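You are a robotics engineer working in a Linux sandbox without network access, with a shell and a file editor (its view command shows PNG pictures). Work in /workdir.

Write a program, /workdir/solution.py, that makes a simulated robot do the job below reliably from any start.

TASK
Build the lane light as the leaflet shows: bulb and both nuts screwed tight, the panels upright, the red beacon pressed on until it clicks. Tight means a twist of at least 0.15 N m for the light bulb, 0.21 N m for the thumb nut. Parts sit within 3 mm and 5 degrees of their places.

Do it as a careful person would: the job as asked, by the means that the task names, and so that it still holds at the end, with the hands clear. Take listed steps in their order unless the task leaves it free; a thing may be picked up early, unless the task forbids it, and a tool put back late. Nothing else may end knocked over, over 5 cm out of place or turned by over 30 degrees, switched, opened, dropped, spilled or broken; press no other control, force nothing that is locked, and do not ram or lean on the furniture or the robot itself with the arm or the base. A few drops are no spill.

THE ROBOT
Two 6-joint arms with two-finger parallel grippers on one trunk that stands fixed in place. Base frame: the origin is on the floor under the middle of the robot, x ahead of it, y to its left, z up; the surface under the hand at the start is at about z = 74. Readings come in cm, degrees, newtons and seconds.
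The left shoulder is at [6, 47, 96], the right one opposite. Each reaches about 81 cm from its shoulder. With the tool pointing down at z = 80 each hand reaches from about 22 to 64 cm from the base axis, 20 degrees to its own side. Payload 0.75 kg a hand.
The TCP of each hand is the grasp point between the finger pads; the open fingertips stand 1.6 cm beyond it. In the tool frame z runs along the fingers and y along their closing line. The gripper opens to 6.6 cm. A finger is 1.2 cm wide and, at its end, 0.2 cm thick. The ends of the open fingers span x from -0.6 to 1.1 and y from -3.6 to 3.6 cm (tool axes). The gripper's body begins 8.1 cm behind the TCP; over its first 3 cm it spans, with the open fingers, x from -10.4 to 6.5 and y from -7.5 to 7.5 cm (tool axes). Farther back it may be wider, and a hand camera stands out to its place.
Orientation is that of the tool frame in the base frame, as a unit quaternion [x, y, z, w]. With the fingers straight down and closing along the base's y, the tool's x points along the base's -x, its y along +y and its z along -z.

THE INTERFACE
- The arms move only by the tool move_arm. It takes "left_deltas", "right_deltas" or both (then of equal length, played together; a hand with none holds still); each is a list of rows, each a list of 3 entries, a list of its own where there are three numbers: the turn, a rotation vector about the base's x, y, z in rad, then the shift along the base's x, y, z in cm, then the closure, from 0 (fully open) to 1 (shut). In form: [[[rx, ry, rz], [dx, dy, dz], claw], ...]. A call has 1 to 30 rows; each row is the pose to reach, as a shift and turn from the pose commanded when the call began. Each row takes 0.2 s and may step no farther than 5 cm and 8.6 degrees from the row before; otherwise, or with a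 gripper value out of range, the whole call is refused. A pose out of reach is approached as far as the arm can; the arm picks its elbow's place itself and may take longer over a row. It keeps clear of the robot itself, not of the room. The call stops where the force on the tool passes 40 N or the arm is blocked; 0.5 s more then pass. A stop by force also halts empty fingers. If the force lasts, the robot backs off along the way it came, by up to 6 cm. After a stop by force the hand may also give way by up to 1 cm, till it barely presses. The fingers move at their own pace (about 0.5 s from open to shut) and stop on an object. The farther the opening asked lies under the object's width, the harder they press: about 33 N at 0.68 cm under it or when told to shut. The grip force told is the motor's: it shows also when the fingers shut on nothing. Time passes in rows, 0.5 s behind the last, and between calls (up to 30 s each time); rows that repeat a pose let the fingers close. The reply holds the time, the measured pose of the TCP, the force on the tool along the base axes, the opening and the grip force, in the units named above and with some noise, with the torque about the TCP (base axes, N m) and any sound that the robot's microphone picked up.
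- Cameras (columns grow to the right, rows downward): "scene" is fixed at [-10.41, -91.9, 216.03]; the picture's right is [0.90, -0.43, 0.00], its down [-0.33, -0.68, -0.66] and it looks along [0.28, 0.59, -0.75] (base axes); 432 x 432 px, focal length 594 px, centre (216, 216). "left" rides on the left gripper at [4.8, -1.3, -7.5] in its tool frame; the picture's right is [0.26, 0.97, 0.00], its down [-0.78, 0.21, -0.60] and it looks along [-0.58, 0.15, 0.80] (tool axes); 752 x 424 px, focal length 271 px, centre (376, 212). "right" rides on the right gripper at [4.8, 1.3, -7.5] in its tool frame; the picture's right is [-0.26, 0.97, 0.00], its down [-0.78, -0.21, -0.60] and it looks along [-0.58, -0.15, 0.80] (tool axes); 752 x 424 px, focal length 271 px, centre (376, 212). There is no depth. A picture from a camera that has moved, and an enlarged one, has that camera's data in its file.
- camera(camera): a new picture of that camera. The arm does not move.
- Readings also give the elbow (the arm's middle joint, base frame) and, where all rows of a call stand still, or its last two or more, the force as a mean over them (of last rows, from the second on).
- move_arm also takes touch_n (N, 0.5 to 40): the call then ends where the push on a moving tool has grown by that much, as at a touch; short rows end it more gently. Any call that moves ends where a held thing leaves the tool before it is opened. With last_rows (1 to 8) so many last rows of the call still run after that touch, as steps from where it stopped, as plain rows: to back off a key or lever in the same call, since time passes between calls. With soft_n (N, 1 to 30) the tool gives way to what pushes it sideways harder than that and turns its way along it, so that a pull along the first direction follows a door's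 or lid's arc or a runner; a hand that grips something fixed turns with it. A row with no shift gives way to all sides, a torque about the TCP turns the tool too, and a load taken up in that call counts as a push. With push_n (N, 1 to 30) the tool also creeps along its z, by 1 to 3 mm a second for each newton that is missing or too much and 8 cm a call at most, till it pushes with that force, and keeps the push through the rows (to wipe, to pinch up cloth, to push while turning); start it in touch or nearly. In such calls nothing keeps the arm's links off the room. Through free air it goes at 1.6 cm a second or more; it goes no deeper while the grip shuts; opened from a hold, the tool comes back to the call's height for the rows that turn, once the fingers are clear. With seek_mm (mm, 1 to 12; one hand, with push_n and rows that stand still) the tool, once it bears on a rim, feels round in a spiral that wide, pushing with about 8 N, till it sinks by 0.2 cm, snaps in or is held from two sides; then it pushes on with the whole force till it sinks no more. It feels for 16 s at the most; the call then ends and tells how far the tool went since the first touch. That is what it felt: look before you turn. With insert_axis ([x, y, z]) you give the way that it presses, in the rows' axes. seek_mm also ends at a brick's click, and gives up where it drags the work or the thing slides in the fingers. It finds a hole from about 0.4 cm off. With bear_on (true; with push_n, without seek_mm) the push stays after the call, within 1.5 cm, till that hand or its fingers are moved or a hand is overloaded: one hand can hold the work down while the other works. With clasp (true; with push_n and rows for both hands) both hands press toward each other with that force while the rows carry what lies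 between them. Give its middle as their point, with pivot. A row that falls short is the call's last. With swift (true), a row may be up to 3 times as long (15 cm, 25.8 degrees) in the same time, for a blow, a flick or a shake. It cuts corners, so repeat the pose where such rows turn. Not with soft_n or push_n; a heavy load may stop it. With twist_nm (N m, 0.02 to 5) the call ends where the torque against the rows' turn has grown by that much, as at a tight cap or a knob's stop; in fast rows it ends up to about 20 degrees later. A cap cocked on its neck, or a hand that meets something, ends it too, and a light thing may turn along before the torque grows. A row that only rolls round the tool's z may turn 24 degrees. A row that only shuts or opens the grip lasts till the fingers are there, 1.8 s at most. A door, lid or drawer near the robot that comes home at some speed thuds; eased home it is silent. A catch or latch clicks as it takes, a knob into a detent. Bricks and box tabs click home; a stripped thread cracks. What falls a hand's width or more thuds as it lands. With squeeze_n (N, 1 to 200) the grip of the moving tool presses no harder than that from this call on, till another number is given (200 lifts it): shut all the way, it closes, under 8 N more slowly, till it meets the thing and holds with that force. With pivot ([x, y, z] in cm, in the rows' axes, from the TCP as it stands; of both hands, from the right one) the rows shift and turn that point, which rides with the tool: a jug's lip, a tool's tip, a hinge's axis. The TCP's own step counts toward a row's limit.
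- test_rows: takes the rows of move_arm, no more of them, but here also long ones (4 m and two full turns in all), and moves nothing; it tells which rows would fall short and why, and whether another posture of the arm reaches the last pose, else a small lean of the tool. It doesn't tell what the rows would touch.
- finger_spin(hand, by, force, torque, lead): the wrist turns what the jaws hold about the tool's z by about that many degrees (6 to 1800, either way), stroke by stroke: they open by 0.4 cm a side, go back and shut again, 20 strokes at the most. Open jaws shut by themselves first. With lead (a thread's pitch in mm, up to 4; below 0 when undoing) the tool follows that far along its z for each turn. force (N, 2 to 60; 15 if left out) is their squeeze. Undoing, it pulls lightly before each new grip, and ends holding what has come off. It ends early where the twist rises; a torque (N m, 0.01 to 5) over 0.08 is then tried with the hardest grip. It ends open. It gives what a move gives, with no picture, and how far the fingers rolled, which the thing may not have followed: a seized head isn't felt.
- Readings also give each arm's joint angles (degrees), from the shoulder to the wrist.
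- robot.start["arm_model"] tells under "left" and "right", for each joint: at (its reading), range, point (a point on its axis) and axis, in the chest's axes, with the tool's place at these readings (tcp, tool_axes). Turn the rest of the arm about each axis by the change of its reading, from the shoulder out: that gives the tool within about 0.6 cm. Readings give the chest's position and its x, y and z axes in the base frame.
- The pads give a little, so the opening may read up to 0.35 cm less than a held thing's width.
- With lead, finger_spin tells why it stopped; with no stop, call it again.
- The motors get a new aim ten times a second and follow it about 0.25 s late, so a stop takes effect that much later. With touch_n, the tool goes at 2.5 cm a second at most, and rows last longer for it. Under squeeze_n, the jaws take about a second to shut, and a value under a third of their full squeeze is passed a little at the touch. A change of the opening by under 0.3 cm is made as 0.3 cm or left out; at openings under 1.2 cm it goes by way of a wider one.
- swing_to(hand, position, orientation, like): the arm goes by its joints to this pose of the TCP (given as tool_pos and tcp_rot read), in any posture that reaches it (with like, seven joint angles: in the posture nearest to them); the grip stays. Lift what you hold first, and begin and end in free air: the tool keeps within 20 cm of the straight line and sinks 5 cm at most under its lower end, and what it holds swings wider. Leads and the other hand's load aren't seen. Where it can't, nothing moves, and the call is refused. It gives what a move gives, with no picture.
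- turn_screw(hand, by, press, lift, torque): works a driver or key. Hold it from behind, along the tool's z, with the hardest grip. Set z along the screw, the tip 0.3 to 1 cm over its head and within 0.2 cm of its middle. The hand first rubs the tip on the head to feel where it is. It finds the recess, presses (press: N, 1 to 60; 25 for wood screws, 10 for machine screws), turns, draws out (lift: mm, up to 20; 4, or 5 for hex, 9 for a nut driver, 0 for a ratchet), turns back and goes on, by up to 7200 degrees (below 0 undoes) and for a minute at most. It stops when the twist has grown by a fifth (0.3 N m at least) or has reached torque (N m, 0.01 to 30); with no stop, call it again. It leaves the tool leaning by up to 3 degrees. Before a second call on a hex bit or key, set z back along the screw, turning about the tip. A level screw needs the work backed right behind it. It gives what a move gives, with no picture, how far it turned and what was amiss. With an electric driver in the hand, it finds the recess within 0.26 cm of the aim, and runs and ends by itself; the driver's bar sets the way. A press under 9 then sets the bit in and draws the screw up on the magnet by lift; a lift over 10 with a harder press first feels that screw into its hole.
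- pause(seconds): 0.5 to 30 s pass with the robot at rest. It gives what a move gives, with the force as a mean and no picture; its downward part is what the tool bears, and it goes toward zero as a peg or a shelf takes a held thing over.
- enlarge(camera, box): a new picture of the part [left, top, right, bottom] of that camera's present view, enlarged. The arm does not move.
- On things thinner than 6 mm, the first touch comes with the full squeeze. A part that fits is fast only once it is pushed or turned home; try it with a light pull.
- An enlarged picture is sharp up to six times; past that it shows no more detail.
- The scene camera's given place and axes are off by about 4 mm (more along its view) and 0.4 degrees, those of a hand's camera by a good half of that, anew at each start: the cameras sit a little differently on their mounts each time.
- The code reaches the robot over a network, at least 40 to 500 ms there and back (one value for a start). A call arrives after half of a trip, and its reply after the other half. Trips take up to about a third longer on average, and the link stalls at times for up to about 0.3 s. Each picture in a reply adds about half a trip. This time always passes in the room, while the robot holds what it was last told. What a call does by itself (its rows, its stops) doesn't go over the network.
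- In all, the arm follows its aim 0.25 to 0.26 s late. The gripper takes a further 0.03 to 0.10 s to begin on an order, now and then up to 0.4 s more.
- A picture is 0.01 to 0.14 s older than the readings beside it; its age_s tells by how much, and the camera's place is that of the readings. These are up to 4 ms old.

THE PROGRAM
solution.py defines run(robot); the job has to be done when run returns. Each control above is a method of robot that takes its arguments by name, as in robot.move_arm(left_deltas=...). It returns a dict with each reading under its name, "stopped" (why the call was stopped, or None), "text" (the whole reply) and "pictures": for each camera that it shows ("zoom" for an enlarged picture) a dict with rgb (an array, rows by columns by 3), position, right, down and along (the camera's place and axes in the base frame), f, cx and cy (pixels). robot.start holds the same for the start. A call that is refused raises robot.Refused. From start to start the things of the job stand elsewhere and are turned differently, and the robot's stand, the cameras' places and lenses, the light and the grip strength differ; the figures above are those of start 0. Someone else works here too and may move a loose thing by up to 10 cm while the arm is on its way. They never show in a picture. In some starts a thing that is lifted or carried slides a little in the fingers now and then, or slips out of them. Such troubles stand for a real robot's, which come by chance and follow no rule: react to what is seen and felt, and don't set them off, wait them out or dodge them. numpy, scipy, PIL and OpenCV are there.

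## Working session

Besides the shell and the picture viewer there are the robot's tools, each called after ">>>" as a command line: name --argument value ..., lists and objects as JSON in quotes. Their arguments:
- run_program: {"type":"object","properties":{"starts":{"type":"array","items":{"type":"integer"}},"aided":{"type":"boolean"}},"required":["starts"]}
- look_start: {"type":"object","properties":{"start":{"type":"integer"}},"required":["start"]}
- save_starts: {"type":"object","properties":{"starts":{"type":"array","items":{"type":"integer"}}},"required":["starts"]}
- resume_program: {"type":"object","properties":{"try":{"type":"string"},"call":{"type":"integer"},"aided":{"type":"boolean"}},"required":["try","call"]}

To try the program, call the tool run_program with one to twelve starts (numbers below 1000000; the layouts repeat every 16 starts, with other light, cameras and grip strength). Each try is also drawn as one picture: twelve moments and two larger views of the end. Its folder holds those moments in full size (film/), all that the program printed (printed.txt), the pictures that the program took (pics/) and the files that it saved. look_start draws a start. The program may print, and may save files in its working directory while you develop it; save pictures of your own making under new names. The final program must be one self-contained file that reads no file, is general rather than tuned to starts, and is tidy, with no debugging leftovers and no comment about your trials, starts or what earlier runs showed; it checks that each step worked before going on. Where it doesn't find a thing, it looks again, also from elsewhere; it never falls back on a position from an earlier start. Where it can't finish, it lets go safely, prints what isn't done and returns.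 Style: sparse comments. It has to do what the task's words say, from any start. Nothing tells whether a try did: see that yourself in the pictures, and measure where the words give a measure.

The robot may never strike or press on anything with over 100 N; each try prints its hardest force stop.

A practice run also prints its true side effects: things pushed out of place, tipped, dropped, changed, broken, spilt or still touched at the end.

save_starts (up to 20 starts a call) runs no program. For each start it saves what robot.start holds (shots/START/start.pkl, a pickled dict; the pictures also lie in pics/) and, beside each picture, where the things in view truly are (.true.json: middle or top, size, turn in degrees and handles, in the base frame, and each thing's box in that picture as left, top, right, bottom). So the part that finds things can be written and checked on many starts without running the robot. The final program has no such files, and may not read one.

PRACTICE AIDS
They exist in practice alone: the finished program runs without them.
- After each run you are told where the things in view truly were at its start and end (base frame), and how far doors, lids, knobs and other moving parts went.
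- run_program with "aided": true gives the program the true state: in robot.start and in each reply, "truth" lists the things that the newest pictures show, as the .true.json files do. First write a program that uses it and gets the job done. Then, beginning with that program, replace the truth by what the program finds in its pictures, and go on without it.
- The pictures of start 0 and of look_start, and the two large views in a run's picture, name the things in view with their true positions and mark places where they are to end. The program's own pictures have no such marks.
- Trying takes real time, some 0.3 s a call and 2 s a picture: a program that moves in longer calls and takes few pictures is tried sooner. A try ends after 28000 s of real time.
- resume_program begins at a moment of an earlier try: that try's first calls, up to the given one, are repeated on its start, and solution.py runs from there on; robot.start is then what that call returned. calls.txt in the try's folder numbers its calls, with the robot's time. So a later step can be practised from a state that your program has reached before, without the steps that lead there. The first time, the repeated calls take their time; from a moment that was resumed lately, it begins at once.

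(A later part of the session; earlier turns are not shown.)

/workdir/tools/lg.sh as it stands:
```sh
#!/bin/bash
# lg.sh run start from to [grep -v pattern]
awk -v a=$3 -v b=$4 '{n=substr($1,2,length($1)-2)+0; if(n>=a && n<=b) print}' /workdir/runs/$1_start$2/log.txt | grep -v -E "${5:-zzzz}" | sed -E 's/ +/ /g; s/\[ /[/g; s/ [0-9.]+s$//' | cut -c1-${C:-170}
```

```bash
cd /workdir && C=170 tools/lg.sh 033 4 20 222 "see|edge|send|straight|settle|find" | head -120
```

```text
[21] travel right [28.77 -38.6 108.88] miss [-0.16 0.13 -0.1 0.29 0.09 0.36]
[24] travel left [31.36 38.99 101.55] miss [0.14 0.02 -0.09 -0.1 -0.14 0.07]
[27] travel right [43.73 -43.54 108.49] miss [0.01 0.02 -0.24 -0.37 0.4 -0.47]
[32] STEP side panel t=46
[33] plan side panel [46.02 1.16] rest 2.5 l24(4.0) 0
[33] plan side panel [46.02 1.16] rest 0 l30(4.3) 0
[33] plan side panel [46.04 17.82] rest 2.5 l0(1.9) 0
[33] plan side panel [46.04 17.82] rest 0 l0(2.0) 0
[33] plan side panel [46.02 1.16] rest 0 l30(4.3) 0
[33] plan side panel [46.04 17.82] rest 0 l0(2.0) 0
[33] plan side panel [46.02 1.16] rest 0 l30(4.3) 0
[33] plan side panel [46.04 17.82] rest 0 l0(2.0) 0
[33] plan side panel [46.02 1.16] rest 0 l30(4.3) 0
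[35] travel left [41.43 37.98 89.71] miss [0.06 0.09 -0.04 0.24 -0.09 -0.15]
[44] grip left (0,) gap 0.30 31.00
[46] pick side panel in hand [0.07 0. 0. -0.19 0.09 -0.32]
[46] DROP side panel 2
[48] PRINT setback: the side panel slipped out of the fingers
[49] grip left (2.0,) gap 2.01 0.10
[50] STEP side panel t=79
[52] travel left [31.2 38.93 101.63] miss [-0.05 -0.06 0.02 -0. -0.08 -0.1 ]
[54] travel left [46.71 33.05 104.14] miss [0.03 0.04 0.12 -0.13 -0.11 0.28]
[55] grip left (6.6,) gap 6.57 0.10
[60] travel left [50.85 41.96 94.52] miss [0.09 0.11 0.05 -0.35 -0.31 -0.05]
[61] grip left (6.6,) gap 6.57 0.10
[64] relocate FOUND side panel [39.85 34.18 80.7 ] lean 32 TRUE [39.7, 33.8, 80.7] tilt 32
[65] plan side panel [46.08 1.08] rest 2.5 NONE 0
[65] plan side panel [46.08 1.08] rest 0 NONE 0
[65] plan side panel [46.09 17.74] rest 2.5 NONE 0
[65] plan side panel [46.09 17.74] rest 0 NONE 0
[65] plan side panel [46.08 1.08] rest 2.5 NONE 0
[65] plan side panel [46.09 17.74] rest 2.5 NONE 0
[65] salvage left 9.3 at [-4.18 0.18 3.36] z [0.85 -0.18 -0.5 ] way [-0. -0.09 1. ]
[65] salvage left 9.2 at [-4.18 0.18 3.36] z [0.85 -0.18 -0.5 ] way [-0. -0.09 1. ]
[65] salvage left 9.2 at [-4.18 0.18 3.36] z [0.85 -0.18 -0.5 ] way [-0. -0.09 1. ]
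[67] travel left [39.98 43.28 81.91] miss [-0.07 -0.07 0.08 -0.05 -0.12 0.11]
[76] grip left (0,) gap 0.38 30.40
[78] pick side panel in hand [0.23 0.7 0.1 -10.43 0.32 6.03]
[79] travel left [31.88 13.76 109.03] miss [-0.12 -0.24 0.03 0.02 0.47 0.02]
[81] examine side panel [27.59 13.81 106.34] lean 58 TRUE [27.5, 13.5, 106.4] tilt 58 grip at [-4.56 0.03 3.27] z [0.85 0. -0.52]
[83] travel left [41.45 17.78 94.29] miss [-0.06 0.05 0.07 -0.24 0.29 0.02]
[85] travel right [34.58 -0.35 97.49] miss [-0.3 -0.06 -0.07 -0.38 0.11 0.36]
[89] watch 0.08 [-0.37 0.03 13.9 ] lean [0.66 0.07]
[93] watch 0.07 [0.02 -0.04 12.15] lean [-0.17 -0.13]
[97] watch 0.06 [0.04 -0.01 11.43] lean [0.01 0.08]
[102] sink to 9.70 got 9.81 F [-3.4 3.1 9.6]
[105] watch 0.07 [0.18 0.08 9.83] lean [-0.56 0.13]
[106] sink to 2.50 got 9.77 F [-13.1 13.2 25.7]
[107] !! row 5 (left hand): the force on the tool passed its limit at 40 N (the readings are from after the stop) []
[107] shake (1.0,)
[108] !! row 4 (left hand): the force on the tool passed its limit at 42 N (the readings are from after the stop) []
[109] !! row 4 (left hand): the force on the tool passed its limit at 40 N (the readings are from after the stop) []
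[109] sink to 2.50 got 9.79 F [-6.2 5.2 7.1]
[110] shake (1.7,)
[111] sink to 2.50 got 9.81 F [-20.6 16.8 22.6]
[113] travel right [43.1 2.44 95.99] miss [-0.05 0.1 0.67 0.76 -0.28 0.1 ]
[117] watch 0.06 [0.07 -0.35 12.92] lean [2.29 0.73]
[121] watch 0.05 [0.08 -0.24 12.36] lean [0.04 0.52]
[125] watch 0.04 [-0.05 0.01 11.39] lean [0.29 0.05]
[131] sink to 9.70 got 9.93 F [-6.3 7. 10.4]
[134] watch 0.05 [0.19 -0.02 9.99] lean [-0.58 0.22]
[135] sink to 2.50 got 9.93 F [-15.7 13.1 27. ]
[136] shake (1.0,)
[137] sink to 2.50 got 9.93 F [-20.6 16.7 27.8]
[138] !! row 2 (left hand): the force on the tool passed its limit at 43 N (the readings are from after the stop) []
[138] shake (1.7,)
[139] sink to 2.50 got 9.93 F [-18.9 12.8 24.4]
[141] travel right [23.14 0.26 101.05] miss [-0.19 -0.11 0.49 0.09 -0.24 0.3 ]
[145] watch 0.07 [0.2 -0.23 13. ] lean [2.3 1.15]
[149] watch 0.06 [0.05 -0.04 12.33] lean [0.04 0.78]
[153] watch 0.06 [-0.07 0. 11.33] lean [0.27 0.28]
[157] sink to 9.70 got 9.98 F [-3.6 4.2 9.6]
[160] watch 0.07 [0.18 0.02 10.11] lean [-0.67 -0.5 ]
[161] sink to 2.50 got 10.05 F [-18.8 15.4 28.8]
[162] !! row 3 (left hand): the force on the tool passed its limit at 41 N (the readings are from after the stop) []
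[162] shake (1.0,)
[163] sink to 2.50 got 10.07 F [-15.3 12.3 22.2]
[164] !! row 3 (left hand): the force on the tool passed its limit at 41 N (the readings are from after the stop) []
[164] shake (1.7,)
[165] sink to 2.50 got 10.05 F [-14. 12.7 22.6]
[167] travel right [43.16 2.65 95.05] miss [0.01 0.31 -0.27 -0.34 -0.38 -0.27]
[171] watch 0.05 [0.14 -0.45 13.04] lean [1.28 1.03]
[175] watch 0.05 [0.09 -0.12 12.24] lean [-0.12 0.39]
[179] watch 0.04 [0.06 -0.05 11.51] lean [0.15 -0.09]
[183] sink to 9.70 got 10.16 F [-2.4 1.7 8.5]
[186] watch 0.05 [0.08 0.04 10.18] lean [-0.59 0.24]
[187] sink to 2.50 got 10.11 F [-14.6 10.6 27. ]
[188] shake (1.0,)
[189] sink to 2.50 got 10.11 F [-16.7 14.3 26.4]
[190] !! row 3 (left hand): the force on the tool passed its limit at 44 N (the readings are from after the stop) []
[190] shake (1.7,)
[191] sink to 2.50 got 10.11 F [-18.8 13.9 24.8]
[193] travel right [34.87 -0.14 97.73] miss [-0.01 0.15 0.17 0.33 -0.33 0.24]
[197] watch 0.06 [0.12 -0.33 13.09] lean [0.53 1.39]
[201] watch 0.05 [0.16 -0.26 12.44] lean [-0.28 0.54]
[205] watch 0.05 [0. 0.08 11.38] lean [-0.07 -0.15]
[209] sink to 9.70 got 10.13 F [-6.2 6.2 8.8]
[212] watch 0.06 [0.16 0.03 10.2 ] lean [-0.46 0.01]
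[213] sink to 2.50 got 10.13 F [-16.3 12.7 26.8]
[214] shake (1.0,)
[215] sink to 2.50 got 10.15 F [-17.9 15.3 29.6]
[216] !! row 3 (left hand): the force on the tool passed its limit at 42 N (the readings are from after the stop) []
[216] shake (1.7,)
[217] sink to 2.50 got 10.15 F [-16.7 12. 22.8]
[218] PRINT setback: the side panel did not go in
[220] STEP side panel t=305
[221] travel left [41.6 17.28 94.46] miss [0.01 -0.15 0.32 -0.25 -0.08 -0.18]
```

```bash
cd /workdir && cat src/h_sight.py src/j_scout.py; cat src/f_belief.py
```

```text
from g_arm import *


# ---------------------------------------------------------------- sight

BENCH = np.array([[15.0, -58.0], [82.0, 62.0]])
FINEST = 27  # pixels per cm


def guesses(picture, camera, kind, rest, place, doubt, others):
    """The four poses, resting so and within `doubt` of a place, at which a part's edges match best."""
    eye, tries = camera[:3, 3], []
    small = picture.shrunk(picture.f / norm(place - eye) * kind.shape.radius / 36)
    for yaw in np.arange(0, 360 if abs(rest[2, 2]) < 0.9 else kind.period or 1, 10 if kind.shape.radius > 8 else 15):
        T = flat(0, 0, yaw) @ rest
        anchor = apply(T, kind.anchor)
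        along = lambda ray: shifted(T, eye + ray * (anchor[2] - eye[2]) / ray[2] - anchor)
        for score, offset in slide(small, kind.shape, inv(camera) @ along(place - eye), others, doubt * small.f / norm(place - eye), 1):
            tries.append((score, along(camera[:3, :3] @ small.ray(small.pixel(apply(inv(camera), place)) + offset))))
    return [T for _, T in sorted(tries, key=lambda t: -t[0])[:4]]


class Sight:
    """The cameras, and what is known of the arms and the things."""

    def __init__(self, robot):
        self.robot, self.belief = robot, Belief()
        self.arms = [Arm(robot, self.belief, name) for name in ("left", "right")]
        self.scene = Eye(self.belief, "scene", robot.start["pictures"]["scene"])
        kinds = [LAMP, RACK, HOLDER, ROOF, BEACON, BULB, NUT, NUT, *PANELS, LEAFLET]
        self.things = [Thing(self.belief, kind) for kind in kinds]
        self.lamp, self.rack, self.holder, self.roof, self.beacon, self.bulb = self.things[:6]
        self.nuts, self.panels, self.leaflet = self.things[6:8], self.things[8:12], self.things[12]
        self.cup = Seat(self.holder, pose(UP * (0.3 + GLOBE)), 1.7, 0, [-UP * GLOBE], within(0.1, 0.3, 1.5, 9))
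        self.parked, self.bench = set(), BENCH

    def shoot(self, eye, points=None, pad=1.5):
        """A picture, enlarged round the given points; None if they are out of view."""
        box, size = None, eye.plain.size
        if points is not None:
            P = apply(inv(eye.pose), points)
            uv, pad = eye.plain.pixel(P), pad * eye.plain.f / max(P[:, 2].min(), 3)
            lo, hi = np.maximum(uv.min(0) - pad, 0), np.minimum(uv.max(0) + pad, size)
            if (hi - lo < 2.2 * pad).any() and not eye.plain.within(uv).any():
                return None
            part = max(((hi - lo) / size).max(), 1 / 6, eye.plain.f / (FINEST * max(P[:, 2].mean(), 3)))
            corner = np.clip((lo + hi - part * size) / 2, 0, size * (1 - part))
            box = np.r_[corner, corner + part * size].tolist() if part < 0.8 else None
        if box:
            return Picture(self.robot.enlarge(camera=eye.name, box=box)["pictures"]["zoom"], eye.gains)
        return Picture(self.robot.camera(camera=eye.name)["pictures"][eye.name], eye.gains)

    def blockers(self, eye, thing):
        bodies = [(t.kind.shape, t.pose) for t in self.things if t.known and t is not thing]
        for arm in self.arms:
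            bodies += [(finger_hulls(arm.gap, grow=0.1), arm.pose)] if arm is eye.arm else arm.bodies()
        return [(shape, inv(eye.pose) @ T) for shape, T in bodies]

    def expected(self, eye, picture, body, shape):
        T, J = relative(eye, body)
        middle = apply(T, shape.middle)
        far = norm(middle)
        S = J @ self.belief.P @ J.T + spread(0.012 + 0.0002 * far, 0.08)
        S[:3, :3] += np.outer(middle, middle) * (0.002 + 0.3 * far / (picture.f * shape.radius)) ** 2
        if shape.glossy and body.parent is eye.arm is not None:  # seen edge-on
            S += twice(T[:3, :3]) @ spread([1.5, 0, 1.5], [0, 15, 0]) @ twice(T[:3, :3].T)
        return T, J, S

    def match(self, eye, picture, body, shape, others):
        """Fits a body's edges within what the filter allows, without changing the filter."""
        T, _, S = self.expected(eye, picture, body, shape)
        return locate(picture, shape, T, S, others)

    def learn(self, eye, picture, body, shape, found):
        T, J, S = self.expected(eye, picture, body, shape)
        doubt = max(0.82 - found.share, 0) * (body is self.lamp)
        self.belief.update(J, S + spread(0.8 * doubt, 4 * doubt), between(T, found.T), found.info)

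    def measure(self, eye, picture, thing):
        if picture is None:
            return Fit(None)
        shape, others = thing.kind.shape, self.blockers(eye, thing)
        found = self.match(eye, picture, thing, shape, others)
        if found.share < 0.8 and found.shown > (25 if thing.carried else 40):
            trusted = self.belief.P.copy()
            if thing is self.lamp or thing.fitted:
                self.belief.P *= 9
            else:
                thing.loosen(thing.give(4))
            wider = self.match(eye, picture, thing, shape, others)
            if wider.good and wider.count > 1.15 * found.count and wider.share > 0.7:
                found = wider
            else:
                self.belief.P = trusted
        if found.good:
            self.learn(eye, picture, thing, shape, found)
        return found

    def look(self, eye, things, points=None, pad=1.5):
        """Measures these things, in this order, in a new picture."""
        picture = self.shoot(eye, points, pad)
        return [self.measure(eye, picture, thing) for thing in things]

    def outline(self, thing):
        return apply(thing.pose, thing.kind.shape.corners)

    def calibrate(self, arm):
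        """Finds how the hand's camera sits, from the fingertips."""
        for gap in (0.6, 3.0):
            arm.grip(gap)
            picture = self.shoot(arm.eye, apply(arm.pose, [(0, -2, 1.6), (0, 2, 1.6), (0, 0, -1)]), 1.0)
            fingers = finger_hulls(arm.gap, DARK)
            found = self.match(arm.eye, picture, arm, fingers, ())
            if found.good:
                self.learn(arm.eye, picture, arm, fingers, found)

    def spots(self, eye, picture, thing, kind, near):
        """Places on the table, the likeliest first, where a patch of the kind's paint and size stands out."""
        hidden = np.zeros(picture.size[::-1], np.uint8)
        for shape, T in self.blockers(eye, thing):
            for middle, half in zip(shape.middles, shape.halves) if not shape.hulls else ():
                P = apply(T, middle + half * np.array(list(itertools.product((-1, 1), repeat=3))))
                if P[:, 2].min() > 3:
                    cv2.fillConvexPoly(hidden, cv2.convexHull(picture.pixel(P).astype(np.int32)), 1)
        axes = [np.arange(lo, hi, np.clip(kind.size / 3, 0.6, 1.5)) for lo, hi in BENCH.T]
        places = np.stack(np.meshgrid(*axes, apply(kind.resting(0, 0, 0), kind.anchor)[2]), -1).reshape(-1, 3)
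        P = apply(inv(eye.pose), places)
        keep = picture.within(picture.pixel(P)) & (P[:, 2] > 5)
        places, P, angle = places[keep], P[keep], np.arange(12)[:, None] * np.pi / 6
        if not len(P):
            return []
        e1 = unit(np.cross(P, [0, 1, 0]))
        ring = kind.size * (np.cos(angle) * e1[:, None] + np.sin(angle) * np.cross(unit(P), e1)[:, None])
        uvs = [picture.pixel(P[:, None] + k * ring) for k in (np.resize([0.7, 0.45], 12)[:, None], 1.4)]
        inner, outer = (picture.colour(uv) for uv in uvs)
        cells = [np.clip(uv.astype(int), 0, picture.size - 1) for uv in uvs]
        seen = picture.within(uvs[0]) & (hidden[cells[0][..., 1], cells[0][..., 0]] == 0)
        inside = painted(inner, kind.paint)
        if kind.paint == WHITE:
            seen &= painted(outer, WHITE) | ~inside
            votes = np.where(inside, np.clip(np.log((inner.sum(-1) + 9) / (outer.sum(-1) + 9)) / 0.2, -1, 1), -1)
        else:
            votes = 1.0 * inside - 0.6 * painted(outer, kind.paint) * (hidden[cells[1][..., 1], cells[1][..., 0]] == 0)
        score, found = (votes * seen).sum(1) / np.maximum(seen.sum(1), 8), []
        if near is not None:
            score *= np.where(norm(places - near, axis=1) < 15, 1, 0.6)
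        while score.max() > (0.1 if kind is FULL_RACK else 0.22) and len(found) < 4:
            found.append(places[score.argmax()])
            score[norm(places - found[-1], axis=1) < 1.5 + 1.2 * kind.size] = 0
        return found

    def find(self, eye, picture, thing, near=None):
        """Searches a picture for a thing that rests on the table. One that was lost `near` a place may lie any way up."""
        kind, thing.known = FULL_RACK if thing is self.rack else thing.kind, False
        shape, best, rests = kind.shape, None, kind.rests[:1] if near is None else kind.rests
        for place in self.spots(eye, picture, thing, kind, near):
            doubt = 1.0 + 0.6 * kind.size
            close = self.shoot(eye, place[None], norm(shape.corners - kind.anchor, axis=1).max() + doubt / 2)
            camera, others = eye.pose, self.blockers(eye, thing)
            for rest in rests:
                for T in guesses(close, camera, kind, rest, place, doubt, others):
                    thing.put(None, T, on_table(0.8, 7))
                    found = self.match(eye, close, thing, shape, others)
                    whole = len(Edges(close, shape, found.T).points)
                    merit = found.share * min(1, found.shown / (0.6 * whole + 1)) ** 0.5 - 0.03 * (rest is not rests[0])
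                    if found.good and merit > (best[0] if best else 0.62) and coated(close, kind, found.T, others) > 1.35 - merit:
                        best = merit, camera @ found.T, close
                        if merit > 0.88:
                            break
            if best and best[0] > 0.72:
                break
        if best:
            thing.lay(kind.settled(best[1]), 0.8, 7)
            found = self.match(eye, best[2], thing, shape, self.blockers(eye, thing))
            thing.loosen(spread([20, 20, 0.15 * (thing is self.lamp)], [0, 0, 20]))
            self.learn(eye, best[2], thing, shape, found)
        return bool(best)
from i_plan import *


# ---------------------------------------------------------------- getting about and finding things

class Scout(Planner):
    def travel(self, arm, tool):
        arm.follow(self.route(arm, arm.aim(eased(arm, tool))))

    def park(self, arm):
        """Takes a hand to its own side, from where its camera watches the lamp."""
        if arm not in self.parked:
            point = raised(self.lamp.pose, 10)[:3, 3] if self.lamp.known else np.array([46.0, 6.0, 80.0])
            places = [(x, arm.side * y, z) for x in (18, 26, 34, 42) for y in (40, 46, 52) for z in (104, 111, 118)]
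            arm.claw = arm.claw if arm.held else 0.0
            self.travel(arm, self.lookout(arm, point, places, 26))
            self.parked.add(arm)

    def engage(self, arm):
        self.park(self.other(arm))
        self.parked.discard(arm)

    def attend(self, arm, tools, points, bearing=135):
        """Posts the other hand where it sees the points while this one works at these tool poses."""
        busy = arm.bodies() + [body for tool in tools for body in arm.bodies(arm.aim(tool))]
        tool = self.post(self.other(arm), points, busy, bearing)
        if tool is not None:
            self.parked.discard(self.other(arm))
            self.travel(self.other(arm), tool)
            self.look(self.other(arm).eye, [self.lamp], self.outline(self.lamp))

    def scan(self, eye, missing, near):
        picture = self.shoot(eye)
        if eye.arm and self.lamp.known:
            self.measure(eye, picture, self.lamp)
        for thing in list(missing):
            if (self.lamp.known or thing is self.lamp) and self.find(eye, picture, thing, near):
                missing.remove(thing)
                for part, slot in zip(self.panels, SLOTS) if thing is self.rack else ():
                    part.put(thing, slot, spread([0.4, 0.08, 0.05], [2.0, 0.3, 0.8]))
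                    part.known = True
        return not missing

    def search(self, things, near=None):
        """Finds things on the table: from the scene camera, then with the hands' cameras from place after place."""
        missing = list(things)
        for thing in missing:
            thing.known = False
        if self.scan(self.scene, missing, near):
            return
        points = [(x, y) for y in (-24, 30, 0) for x in (35, 58)]
        if near is not None:
            points = [near[:2]] + sorted(points, key=lambda p: norm(p - near[:2]))
        for x, y in points:
            arm, point = self.arms[int(y < 0)], np.array([x, y, TABLE])
            places = [(min(x, 50) - back, y + arm.side * out, z) for back in (3, 10) for out in (0, 10, 20) for z in (108, 115)]
            tool = self.lookout(arm, point, places, 14)
            if tool is not None:
                self.engage(arm)
                self.travel(arm, tool)
                if self.scan(arm.eye, missing, near) or self.scan(self.scene, missing, near):
                    return
        raise Trouble("did not find the " + ", ".join(thing.kind.name for thing in missing))

    def find_leaflet(self, views):
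        """Finds where behind the lamp a bright sheet best fits these (eye, picture) pairs."""
        grid = np.array(list(itertools.product(np.arange(14, 30, 0.6), range(-18, 19), np.arange(-16, 17, 1.5))))
        grid[:, :2] += self.lamp.pose[:2, 3]
        rim = [(0, y, 0) for y in range(-20, 21, 2)] + [(0, y, z) for y in (-21, 21) for z in range(1, 29, 3)]
        inward = np.array([(0, 0, 1) if z == 0 else (0, -np.sign(y), 0) for _, y, z in rim])
        turns, score = Rotation.from_euler("z", grid[:, 2:], degrees=True).as_matrix(), 0
        for eye, picture in views:
            rims = [apply(LEAFLET.rests[0], rim + step * inward) @ turns.transpose(0, 2, 1) for step in (0.6, -0.6)]
            inner, outer = (picture.pixel(apply(inv(eye.pose), P + np.c_[grid[:, :2], 0 * grid[:, 0] + TABLE][:, None])) for P in rims)
            a, b = (picture.colour(uv).min(-1) + 10 for uv in (inner, outer))
            score += (np.clip(np.log(a / b) / 0.15, -1, 1) * picture.within(outer) * (a < 2 * b)).sum(1)
        self.leaflet.lay(LEAFLET.resting(*grid[score.argmax()]))

    def survey(self):
        for arm in self.arms:
            self.calibrate(arm)
            self.park(arm)
        self.search(self.things[:8])
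        places = np.array([thing.pose[:2, 3] for thing in self.things[:8]])
        self.bench = np.array([self.lamp.pose[0, 3] - APRON + 2, places[:, 1].min() - 1]), places.max(0) + [2, 0]
        self.parked.clear()
        for arm in self.arms:
            self.park(arm)
            self.look(arm.eye, [self.lamp, self.roof, self.holder])
            self.look(arm.eye, [self.lamp], self.outline(self.lamp))
        self.find_leaflet([(eye, self.shoot(eye)) for eye in (self.scene, *(arm.eye for arm in self.arms))])
from e_kin import *


# ---------------------------------------------------------------- belief

class Belief:
    """An extended Kalman filter over the errors of all poses, cameras and joint readings."""

    def __init__(self):
        self.P, self.members = np.zeros((0, 0)), []

    def enrol(self, member, covariance):
        n = len(self.P)
        self.P = np.pad(self.P, (0, len(covariance)))
        self.P[n:, n:] = covariance
        self.members.append(member)
        return slice(n, len(self.P))

    def update(self, J, S, offset, info):
        PJ = self.P @ J.T
        step = PJ @ np.linalg.solve(S, offset)
        self.P -= PJ @ np.linalg.solve(np.eye(6) + info @ S, info) @ PJ.T
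        self.P = (self.P + self.P.T) / 2
        for member in self.members:
            member.absorb(step[member.slot])


class Body:
    """An uncertain pose, in the base frame or in that of a parent."""

    def __init__(self, belief, parent=None, T=pose(), covariance=np.zeros((6, 6))):
        self.belief, self.parent, self.T = belief, parent, T
        self.slot = belief.enrol(self, covariance)

    def absorb(self, step):
        self.T = nudged(self.T, step)

    def put(self, parent, T, covariance):
        self.parent, self.T, P = parent, T, self.belief.P
        P[self.slot] = 0
        P[:, self.slot] = 0
        P[self.slot, self.slot] = covariance

    def loosen(self, covariance):
        self.belief.P[self.slot, self.slot] += covariance

    @property
    def pose(self):
        return self.parent.pose @ self.T if self.parent else self.T

    def jacobian(self):
        above = self.parent.pose if self.parent else pose()
        J = np.zeros((6, len(self.belief.P)))
        J[:, self.slot] = twice(above[:3, :3])
        return J + lever(above[:3, :3] @ self.T[:3, 3]) @ self.parent.jacobian() if self.parent else J


def relative(a, b):
    """Pose of b in the frame of a, and its Jacobian for the filter."""
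    A, B = a.pose, b.pose
    return inv(A) @ B, twice(A[:3, :3].T) @ (b.jacobian() - lever(B[:3, 3] - A[:3, 3]) @ a.jacobian())


def on_table(shift, yaw):
    return spread([shift, shift, 0.02], [0.15, 0.15, yaw])


class Thing(Body):
    def __init__(self, belief, kind):
        super().__init__(belief)
        self.kind, self.known, self.threaded, self.fitted = kind, False, False, False

    def absorb(self, step):
        spin = self.T[:3, 2] * (self.T[:3, 2] @ step[3:]) * (self.kind.period == 0)
        super().absorb(step - np.r_[0, 0, 0, spin])

    def lay(self, T, shift=0.5, yaw=5.0):
        self.put(None, T, on_table(shift, yaw))
        self.known = True

    @property
    def carried(self):
        return getattr(self.parent, "held", None) is self

    @property
    def fallen(self):
        return self.parent is None and abs(lean_of(self.T) - lean_of(self.kind.rests[0])) > 12

    def give(self, amount):
        """The covariance of the ways in which it can have moved, where it is."""
        if self.parent is None and self.kind not in PANELS:
            return on_table(0.3 * amount, 2.5 * amount)
        if not self.carried:
            return spread(0.1 * amount, amount)
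        covariance, arm = spread(np.array([0.15, 0.02, 0.15]) * amount, np.array([0.4, 2.5, 0.4]) * amount), self.T[:3, 3] - TIP + UP * self.kind.depth
        covariance[3:, 3:] += np.outer(self.T[:3, 2], self.T[:3, 2]) * rad(1.5 * amount * (self.kind not in PANELS)) ** 2
        return lever(arm) @ covariance @ lever(arm).T


class Eye(Body):
    def __init__(self, belief, name, data, arm=None):
        self.name, self.arm, self.gains = name, arm, balance(data["rgb"])
        self.plain = Picture(data, self.gains)
        self.mount = inv(arm.pose) @ self.plain.told if arm else self.plain.told
        super().__init__(belief, arm, self.mount, spread(0.22, 0.22) if arm else spread(0.6, 0.4))
```

```bash
cd /workdir && cat src/b_shape.py src/c_parts.py src/e_kin.py
```

```text
from a_geom import *


# ---------------------------------------------------------------- shapes

NOTHING, BLUE, GREEN, RED, BRASS, WOOD, WHITE, METAL, DARK, FINGER, GLARE = range(11)


class Shape:
    """A part made of boxes, turned profiles, balls and convex hulls, in its own frame."""

    def __init__(self, boxes=(), turned=(), balls=(), hulls=(), vague=None, glossy=False, detail=99.0):
        self.lo = np.array([b[0] for b in boxes], float).reshape(-1, 3)
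        self.hi = np.array([b[1] for b in boxes], float).reshape(-1, 3)
        self.box_paint = np.array([b[2] for b in boxes], int)
        self.bands = np.array([(*xy, *a[:2], *b[:2], b[2]) for xy, profile in turned
                               for a, b in zip(profile, profile[1:])], float).reshape(-1, 7)
        self.balls = balls
        self.hulls = [(ConvexHull(corners), paint) for corners, paint in hulls]
        self.vague, self.glossy, self.detail = vague, glossy, detail
        ends = list(zip(self.lo, self.hi))
        for (x, y), profile in turned:
            r, z = max(p[0] for p in profile), [p[1] for p in profile]
            ends.append(((x - r, y - r, min(z)), (x + r, y + r, max(z))))
        ends += [(np.array(c) - r, np.array(c) + r) for c, r, _ in balls]
        ends += [(hull.min_bound, hull.max_bound) for hull, _ in self.hulls]
        ends = np.array(ends, float)
        self.middles, self.halves = ends.mean(1), (ends[:, 1] - ends[:, 0]) / 2
        self.corners = np.array(list(itertools.product(*zip(ends.min((0, 1)), ends.max((0, 1))))))
        self.middle = self.corners.mean(0)
        self.radius = norm(self.corners[0] - self.middle)

    def cast(self, eye, rays):
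        """Distance to, and paint of, the first surface that each ray meets."""
        depths, paints = [np.full((len(rays), 1), 1e4)], [[NOTHING]]
        rays = np.where(np.abs(rays) < 1e-9, 1e-9, rays)
        if len(self.lo):
            a, b = (self.lo - eye) / rays[:, None], (self.hi - eye) / rays[:, None]
            near, far = np.minimum(a, b).max(2), np.maximum(a, b).min(2)
            depths.append(np.where((near < far) & (near > 0), near, np.inf))
            paints.append(self.box_paint)
        if len(self.bands):
            x, y, r0, z0, r1, z1, paint = self.bands.T
            ex, ey, (dx, dy, dz) = eye[0] - x, eye[1] - y, rays.T[:, :, None]
            level = np.abs(z1 - z0) < 1e-6
            t = (z0 - eye[2]) / dz
            ring = (np.hypot(ex + t * dx, ey + t * dy) - r0) / np.where(level, r1 - r0, 1)
            best = np.where(level & (ring >= 0) & (ring <= 1) & (t > 0), t, np.inf)
            height = np.where(level, 1, z1 - z0)
            slope = (r1 - r0) / height
            r_eye = r0 + slope * (eye[2] - z0)
            a = dx * dx + dy * dy - (slope * dz) ** 2 + 1e-12
            b = ex * dx + ey * dy - r_eye * slope * dz
            disc = b * b - a * (ex * ex + ey * ey - r_eye ** 2)
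            for sign in (-1, 1):
                t = (-b + sign * np.sqrt(np.maximum(disc, 0))) / a
                part = (eye[2] + t * dz - z0) / height
                best = np.where(~level & (disc > 0) & (part >= 0) & (part <= 1) & (t > 0) & (t < best), t, best)
            depths.append(best)
            paints.append(paint)
        for centre, radius, paint in self.balls:
            b = rays @ (np.array(centre) - eye)
            disc = b * b - norm(np.array(centre) - eye) ** 2 + radius ** 2
            depths.append(np.where((disc > 0) & (b > 0), b - np.sqrt(np.abs(disc)), np.inf)[:, None])
            paints.append([paint])
        for hull, paint in self.hulls:
            rate = rays @ hull.equations[:, :3].T + 1e-12
            t = -(hull.equations @ np.r_[eye, 1]) / rate
            near, far = np.where(rate < 0, t, -np.inf).max(1), np.where(rate > 0, t, np.inf).min(1)
            depths.append(np.where((near < far) & (near > 0), near, np.inf)[:, None])
            paints.append([paint])
        depths = np.hstack(depths)
        depth, paint = depths.min(1), np.concatenate(paints).astype(int)[depths.argmin(1)]
        if self.glossy:
            on_face = np.abs(np.abs(eye[1] + depth * rays[:, 1]) - self.hi[0, 1]) < 1e-6
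            paint[on_face & (np.abs(rays[:, 1]) < 0.25)] = GLARE
        return depth, paint

    def outline(self, eye, step):
        """Points and tangents of all edges and contours, `step` radians apart as seen from eye."""
        points, tangents = [], []

        def line(a, b):
            n = int(np.clip(norm(unit(a - eye) - unit(b - eye)) / step, 2, 90))
            points.append(a + np.outer((np.arange(n) + 0.5) / n, b - a))
            tangents.append(np.tile(unit(b - a), (n, 1)))

        def circle(centre, radius, e1, e2):
            n = int(np.clip(6.3 * radius / norm(centre - eye) / step, 14, 120))
            angle = (np.arange(n)[:, None] + 0.3) * 2 * np.pi / n
            points.append(centre + radius * (np.cos(angle) * e1 + np.sin(angle) * e2))
            tangents.append(np.cos(angle) * e2 - np.sin(angle) * e1)

        for ends in zip(self.lo, self.hi):
            for axis, i, j in itertools.product(range(3), (0, 1), (0, 1)):
                a = ends[0].copy()
                a[axis - 1], a[axis - 2] = ends[i][axis - 1], ends[j][axis - 2]
                b = a.copy()
                b[axis] = ends[1][axis]
                line(a, b)
        for hull, _ in self.hulls:
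            facing = hull.equations @ np.r_[eye, 1] > 0
            for face, corner in zip(*np.nonzero(facing[:, None] & ~facing[hull.neighbors])):
                line(*hull.points[np.delete(hull.simplices[face], corner)])
        rims = {(x, y, r, z) for x, y, r0, z0, r1, z1, _ in self.bands for r, z in ((r0, z0), (r1, z1)) if r > 0}
        for x, y, r, z in sorted(rims):
            circle(np.array([x, y, z]), r, *np.eye(3)[:2])
        for x, y, r0, z0, r1, z1, _ in self.bands:
            if abs(z1 - z0) > 0.25:
                r_eye = r0 + (r1 - r0) * (eye[2] - z0) / (z1 - z0)
                off = np.hypot(eye[0] - x, eye[1] - y)
                for side in (-1, 1) if abs(r_eye) < off else ():
                    angle = np.arctan2(eye[1] - y, eye[0] - x) + side * np.arccos(r_eye / off)
                    c, s = np.cos(angle), np.sin(angle)
                    line(np.array([x + r0 * c, y + r0 * s, z0]), np.array([x + r1 * c, y + r1 * s, z1]))
        for centre, radius, _ in self.balls:
            sight = np.array(centre) - eye
            k = radius ** 2 / (sight @ sight)
            e1 = unit(np.cross(sight, [0.31, 0.57, 0.76]))
            circle(centre - k * sight, radius * np.sqrt(1 - k), e1, np.cross(unit(sight), e1))
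        points, tangents = np.vstack(points), np.vstack(tangents)
        keep = ~self.vague(points) if self.vague else slice(None)
        return points[keep], tangents[keep]


def solids(bodies):
    """Centres, axes and half sizes of the boxes round (shape, pose) pairs."""
    return (np.vstack([apply(T, shape.middles) for shape, T in bodies]),
            np.vstack([np.tile(T[:3, :3].T, (len(shape.middles), 1, 1)) for shape, T in bodies]),
            np.vstack([shape.halves for shape, T in bodies]))


def clearance(a, b, enough=4.0):
    """Least gap between two sets of boxes, by their separating axes."""
    offset = b[0] - a[0][:, None]
    outside = np.maximum(np.abs(np.einsum("mkx,nmx->nmk", b[1], offset)) - b[2], 0)
    i, j = np.nonzero(norm(outside, axis=2) < norm(a[2], axis=1)[:, None] + enough)
    if not len(i):
        return enough
    axes = np.hstack([a[1][i], b[1][j], np.cross(a[1][i][:, :, None], b[1][j][:, None]).reshape(-1, 9, 3)])
    gaps = np.abs(np.einsum("pkx,px->pk", axes, offset[i, j]))
    for boxes, k in ((a, i), (b, j)):
        gaps -= (np.abs(axes @ boxes[1][k].transpose(0, 2, 1)) * boxes[2][k][:, None]).sum(2)
    length = norm(axes, axis=2)
    return min(enough, np.where(length > 1e-3, gaps / (length + 1e-9), -1e3).max(1).min())
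from b_shape import *


# ---------------------------------------------------------------- the kit and the robot

PLATE, POST_TOP, STUD_TOP, SOCKET_TOP = 3.0, 11.0, 12.65, 2.45
ROOF_TOP, KNOB_TOP = POST_TOP + 0.6, POST_TOP + 2.4
PANEL_HEIGHT = 10.9
STUDS = [(-5.5, 8.5), (5.5, -8.5)]
SLOTS = [pose((0, y, 0.5), rot_x(2.7)) for y in (-6.75, -2.25, 2.25, 6.75)]
GLOBE = 5.55
APRON = 22.0  # of table in front of the lamp's middle
JAWS = 6.6
TIP = np.array([0.35, 0.0, 1.63])


def slab(half_x, half_y, bottom, top, paint, x=0.0, y=0.0):
    return (x - half_x, y - half_y, bottom), (x + half_x, y + half_y, top), paint


def chamfered(P):
    on_top = (P[:, 2] > POST_TOP - 0.3) & (P[:, 2] < POST_TOP + 0.01)
    return on_top & (np.abs(P[:, 0]) < 6) & (np.abs(P[:, 1]) < 9) | (P[:, 2] < -0.55)


def lying(height, tilt):
    return pose(UP * height, rot_y(tilt))


class Kind:
    """A sort of part: its shape, its look, the ways it can rest on the table (the usual one first) and where it is gripped."""

    def __init__(self, name, shape, paint, period, patch=(0, 0, 0, 0), rests=(pose(),), width=0.0, grip=0.0, depth=0.0, steepest=66):
        self.name, self.shape, self.paint, self.period, self.rests = name, shape, paint, period, rests
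        self.anchor, self.size = np.array(patch[:3], float), patch[3]
        self.width, self.grip, self.depth, self.steepest = width, grip, depth, steepest

    def resting(self, x, y, yaw):
        return flat(x, y, yaw) @ self.rests[0]

    def settled(self, T):
        """The resting pose that is nearest to T."""
        rest = min(self.rests, key=lambda rest: abs(lean_of(rest) - lean_of(T)))
        return flat(*T[:2, 3], yaw_of(T) if rest[2, 2] > 0.9 else deg(np.arctan2(T[1, 2], T[0, 2]))) @ rest


class Panel(Kind):
    """A panel with the same print, given by its strokes, on both faces. `tint` is the colour of either the print or its ground."""

    def __init__(self, name, half, paint, tint, strokes):
        shape = Shape([slab(half, 0.2, 0, PANEL_HEIGHT, paint)], glossy=True)
        super().__init__(name, shape, paint, 180, width=0.4, grip=PANEL_HEIGHT - 1.3, depth=1.0)
        ink = np.vstack([np.linspace(a, b, int(norm(np.subtract(a, b)) / 0.5) + 2)[1:] for s in strokes for a, b in zip(s, s[1:])])
        ground = np.array(list(itertools.product(np.linspace(0.3 - half, half - 0.3, 8), np.linspace(0.3, PANEL_HEIGHT - 0.3, 8))))
        ground = ground[norm(ground[:, None] - ink, axis=2).min(1) > 0.9]
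        self.tint, self.face = tint, np.insert(np.vstack([ink, ground]), 1, -0.2, axis=1)
        self.inked = np.arange(len(self.face)) < len(ink)


def ring(x, z, r):
    return [(x + r * np.cos(a), z + r * np.sin(a)) for a in np.linspace(0, 2 * np.pi, 14)]


LAMP = Kind("base", Shape(
    [slab(6.2, 9.2, -0.8, 0, BLUE), slab(3.8, 12.5, -PLATE, 0.4 - PLATE, METAL)] +
    [slab(1.0, 1.0, 0, POST_TOP, BLUE, x, y) for x in (-5.2, 5.2) for y in (-8.2, 8.2)],
    [((0, 0), [(1.97, 0), (1.97, SOCKET_TOP, WHITE), (1.345, SOCKET_TOP, WHITE), (1.345, 0.4, DARK), (0, 0.4, DARK)])] +
    [(xy, [(0.3, POST_TOP), (0.3, STUD_TOP - 0.1, METAL), (0.2, STUD_TOP, METAL), (0, STUD_TOP, METAL)]) for xy in STUDS],
    vague=chamfered), BLUE, 180, (0, 0, 1, 8), [lying(PLATE, 0)])
ROOF = Kind("roof", Shape(
    [slab(6.7, 9.7, 0, 0.6, BLUE)],
    [((0, 0), [(1.785, 0.6), (1.785, 2.2, WHITE), (1.585, 2.4, WHITE), (0, 2.4, WHITE)])] +
    [(xy, [(0.395, 0.605), (0, 0.605, DARK)]) for xy in STUDS]), BLUE, 180, (0, 0, 0.5, 7.5), width=3.55, grip=1.65, depth=0.65)
BULB = Kind("bulb", Shape(
    turned=[((0, 0), [(0, -GLOBE), (0.85, -GLOBE, METAL), (1.29, -5.09, METAL), (1.29, -3.3, METAL), (1.31, -3.29, WHITE),
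                      (1.425, -2.35, WHITE), (1.875, -1.25, WHITE)])],
    balls=[((0, 0, 0), 2.25, WHITE)]), WHITE, 0, (0, 0, 0, 2.25), [lying(2.25, 79)], width=4.5, depth=0.8)
NUT = Kind("thumb nut", Shape(
    turned=[((0, 0), [(0.32, 0), (0.75, 0, BRASS), (0.75, 0.4, BRASS), (1.38, 0.4, BRASS), (1.38, 1.5, BRASS), (0.32, 1.5, BRASS), (0.32, 0, DARK)])]),
    BRASS, 0, (0, 0, 1, 1.3), [pose(), lying(1.5, 180), lying(1.38, 90)], width=2.75, grip=1.05, depth=0.55, steepest=42)
BEACON = Kind("beacon", Shape(
    turned=[((0, 0), [(0, 0), (2.4, 0, RED), (2.4, 3.05, RED), (2.08, 4.08, RED), (1.4, 4.6, RED), (0, 4.9, RED)])], detail=8),
    RED, 0, (0, 0, 2.3, 2.4), [pose(), lying(2.4, 90), lying(3.46, 112), lying(4.8, 167), lying(4.9, 180)],
    width=4.8, grip=1.9, depth=0.9)
HOLDER = Kind("bulb holder", Shape(
    [slab(3, 3, 0, 0.3, WOOD)],
    [((0, 0), [(2.4, 0.3), (2.4, 1.98, WOOD), (1.4, 1.98, WOOD), (1.4, 0.31, DARK), (0, 0.31, DARK)])]), WOOD, 90, (0, 0, 0.8, 3))
SIDE = Panel("side panel", 4.65, GREEN, GREEN, [
    ring(-2.3, 5.6, 0.76), [(-1.05, 4.7), (-1.05, 6.4), (-0.4, 6.35), (-0.1, 5.95), (-0.4, 5.5), (-0.8, 5.45)],
    [(1.3, 6.4), (0.42, 6.4), (0.42, 4.85), (1.25, 4.85)], [(0.42, 5.65), (1.15, 5.65)], [(1.8, 4.7), (1.8, 6.4), (3, 4.85), (3, 6.4)]])
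NUMBER = Panel("number panel", 7.65, WHITE, BLUE, [ring(0, 6.95, 1.95), [(1.85, 6), (1.7, 4.9), (1.3, 3.2), (0.3, 2.2), (-1.2, 1.9)]])
PANELS = [SIDE, SIDE, NUMBER, NUMBER]
LEAFLET = Kind("leaflet", Shape([slab(0.2, 21, 0, 33, NOTHING, x=0.2)]), WHITE, 360, rests=[lying(0, 20)])
RACK = Kind("panel rack", Shape([slab(6, 8.75, 0, 2, METAL)]), GREEN, 360)
FULL_RACK = Kind("panel rack", Shape(
    [slab(6, 8.75, 0, 2, METAL)], hulls=[(apply(T, kind.shape.corners), kind.paint) for kind, T in zip(PANELS, SLOTS)]),
    GREEN, 360, (0, -4.8, 6.7, 4.5))

HAND = Shape([((-2.7, -7.6, -10.1), (2.5, 7.6, -7.6), FINGER), ((-4.2, -2.2, -13.5), (1.8, 2.2, -10), FINGER),
              ((-11.2, -3, -13.6), (-4.2, 3, -9.6), FINGER), ((2.5, -2.4, -9.3), (6.4, 2.4, -6.7), FINGER)])
WRIST = Shape([((-3.8, -2.9, -22), (1.9, 2.9, -13.3), FINGER)])
UPPER_ARM, FOREARM = Shape([slab(4, 3.8, -3, 33, FINGER)]), Shape([slab(3.4, 2.9, -3, 31.8, FINGER)])


def finger_boxes(gap):
    steps = [(1.63, 0.9, -0.35, 1.0, 0.45), (0.9, -0.3, -0.8, 1.25, 1.0), (-0.3, -2, -1.4, 1.6, 1.8), (-2, -8.1, -2.2, 2.8, 2.6)]
    return Shape([((x0, min(ys), z0), (x1, max(ys), z1), FINGER) for z1, z0, x0, x1, thick in steps
                  for ys in ((gap / 2, gap / 2 + thick), (-gap / 2, -gap / 2 - thick))])


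def finger_hulls(gap, paint=FINGER, grow=0.0):
    inner, outer = 0.53 - grow / 2, 2.56 + grow
    tip = [(x, y, TIP[2] + grow) for x in (0.87 + grow, -0.13 - grow) for y in (-grow / 2, 0.16 + grow)]
    tip += [(x, y, -3.7) for x in (1.91 + grow, -2.05 - grow) for y in (inner, outer)]
    knuckle = [(x + grow * np.sign(x), y, z) for y in (inner, outer)
               for x, z in ((1.85, -3.6), (2.5, -4.8), (2.8, -5.4), (2.4, -8), (-2.2, -8), (-1.6, -3.6))]
    return Shape(hulls=[((np.array(c) + [0, gap / 2, 0]) * [1, side, 1], paint) for c in (tip, knuckle) for side in (-1, 1)],
                 vague=lambda P: P[:, 2] < -2.2)


def within(across, height, lean, yaw):
    return np.r_[across, across, height, rad([lean, lean, yaw])]


class Thread:
    """How a part is screwed on: its pitch in cm, the fingers' squeeze in N, and the twist in N m at which it is tight."""

    def __init__(self, pitch, squeeze, twist):
        self.pitch, self.squeeze, self.twist = pitch, squeeze, twist


class Seat:
    """A place for a part on a target (or on the table). The part enters `mouth` above its home, and rests `rest` above it."""

    def __init__(self, target, home, mouth=0.0, rest=0.0, tip=((0, 0, 0),), tolerance=within(0.3, 0.3, 2, 3)):
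        self.target, self.home, self.mouth, self.rest = target, home, mouth, rest
        self.tip, self.tolerance = np.array(tip, float), tolerance

    def at(self, height=0.0):
        return raised(self.target.pose @ self.home if self.target else self.home, height)

    def holds(self, thing):
        return thing.parent is self.target and norm((thing.T - self.home)[:3, 3] * [1, 1, 0.2]) < 1

    def bears(self, thing, rest):
        """Whether a part stands upright in this seat, no higher than `rest`."""
        T = inv(self.home) @ thing.T
        return self.holds(thing) and norm(T[:2, 3]) < 0.45 and T[2, 3] < rest + 0.25 and lean_of(T) < 5

    def early(self, rest):
        """The same seat, for a part that is let go higher up and slides home."""
        return Seat(self.target, self.home, self.mouth, rest, self.tip, self.tolerance)


def slot(kind, target, home, mouth):
    half = kind.shape.halves[0, 0]
    return Seat(target, home, mouth, 0, [(-half, 0, 0), (half, 0, 0)], within(0.1, 0.3, 1, 0.6))
from d_vision import *


# ---------------------------------------------------------------- kinematics

JOINTS = [0, 1, 3, 4, 5, 6]
LONGEST = 59.9


class Chain:
    """Forward and inverse kinematics of one arm, with angles in degrees."""

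    def __init__(self, model, chest):
        at = np.array(model["at"])[JOINTS]
        self.limits = np.array(model["range"])[JOINTS]
        self.axes = unit(np.array(model["axis"])[JOINTS])
        self.points = np.array(model["point"])[JOINTS] + chest
        self.tool = pose(np.array(model["tcp"]) + chest, Rotation.from_matrix(np.array(model["tool_axes"]).T).as_matrix())
        self.tool, self.axes, self.points = self.frames(-at)
        self.axes = np.round(self.axes)
        self.tool[:3, :3] = np.round(self.tool[:3, :3])
        self.shoulder = self.points[1]
        self.points[:, 1] = self.tool[1, 3] = self.shoulder[1]
        self.points[0, 0] = self.shoulder[0]
        self.points[[3, 5], 0] = self.tool[0, 3] = self.points[4, 0]
        self.upper, self.fore = (self.points[b] - self.points[a] for a, b in ((1, 2), (2, 4)))
        self.hand = norm(self.tool[:3, 3] - self.points[4])

    def frames(self, q):
        """The tool's pose, and each joint's axis and a point on it."""
        R, p, axes, points = np.eye(3), np.zeros(3), [], []
        for axis, point, angle in zip(self.axes, self.points, rad(q)):
            axes.append(R @ axis)
            points.append(R @ point + p)
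            R = R @ rot(axis * angle)
            p = points[-1] - R @ point
        return pose(p, R) @ self.tool, np.array(axes), np.array(points)

    def forward(self, q):
        return self.frames(q)[0]

    def jacobian(self, q, point):
        _, axes, points = self.frames(q)
        return rad(np.hstack([np.cross(axes, point - points), axes]).T)

    def weight(self, q):
        """Gravity's torque on each joint, in N m."""
        T, axes, points = self.frames(q)
        masses = [(points[[1, 2]].mean(0), 0.8, 2), (points[[2, 4]].mean(0), 0.75, 4),
                  (0.55 * points[4] + 0.45 * T[:3, 3] - 0.8 * T[:3, 0], 0.85, 6)]
        return sum(-0.0981 * kg * np.cross(axes, p - points)[:, 2] * (np.arange(6) < n) for p, kg, n in masses)

    def solve(self, T):
        """Elbow-up joint angles for one tool pose or a stack of them, and the degrees left to the nearest limit."""
        wrist = T[..., :3, 3] - self.hand * T[..., :3, 2] - self.shoulder
        d, a, b = norm(wrist, axis=-1), norm(self.upper), norm(self.fore)
        heading = np.arctan2(wrist[..., 1], wrist[..., 0])
        rise = np.arcsin(wrist[..., 2] / d) + np.arccos(np.clip((a * a + d * d - b * b) / (2 * a * d), -1, 1))
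        bend = np.pi - np.arccos(np.clip((a * a + b * b - d * d) / (2 * a * b), -1, 1))
        shoulder = np.arctan2(self.upper[2], self.upper[0]) - rise
        pitch = np.arctan2(self.fore[2], self.fore[0]) - (rise - bend)
        R = Rotation.from_euler("ZY", np.stack([heading, pitch], -1).reshape(-1, 2)).inv().as_matrix()
        R = R.reshape(T[..., :3, :3].shape) @ T[..., :3, :3]
        s = self.axes[0, 2]
        q = deg(np.stack([s * heading, shoulder, pitch - shoulder, s * np.arctan2(R[..., 1, 2], R[..., 0, 2]),
                          np.arccos(np.clip(R[..., 2, 2], -1, 1)), s * np.arctan2(R[..., 2, 1], -R[..., 2, 0])], -1))
        room = np.minimum(q - self.limits[:, 0], self.limits[:, 1] - q).min(-1) - 4
        return q, np.minimum.reduce([room, q[..., 4] - 15, 8 * (LONGEST - d), 3 * (d - 22)])

    def links(self, q):
        T, axes, points = self.frames(q)
        bodies = [(HAND, T), (WRIST, turned(T, -rad(q[5]) * axes[5], points[5]))]
        for shape, a, b in ((UPPER_ARM, 1, 2), (FOREARM, 2, 4)):
            z = unit(points[b] - points[a])
            bodies.append((shape, pose(points[a], np.array([np.cross(axes[1], z), axes[1], z]).T)))
        return bodies
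```

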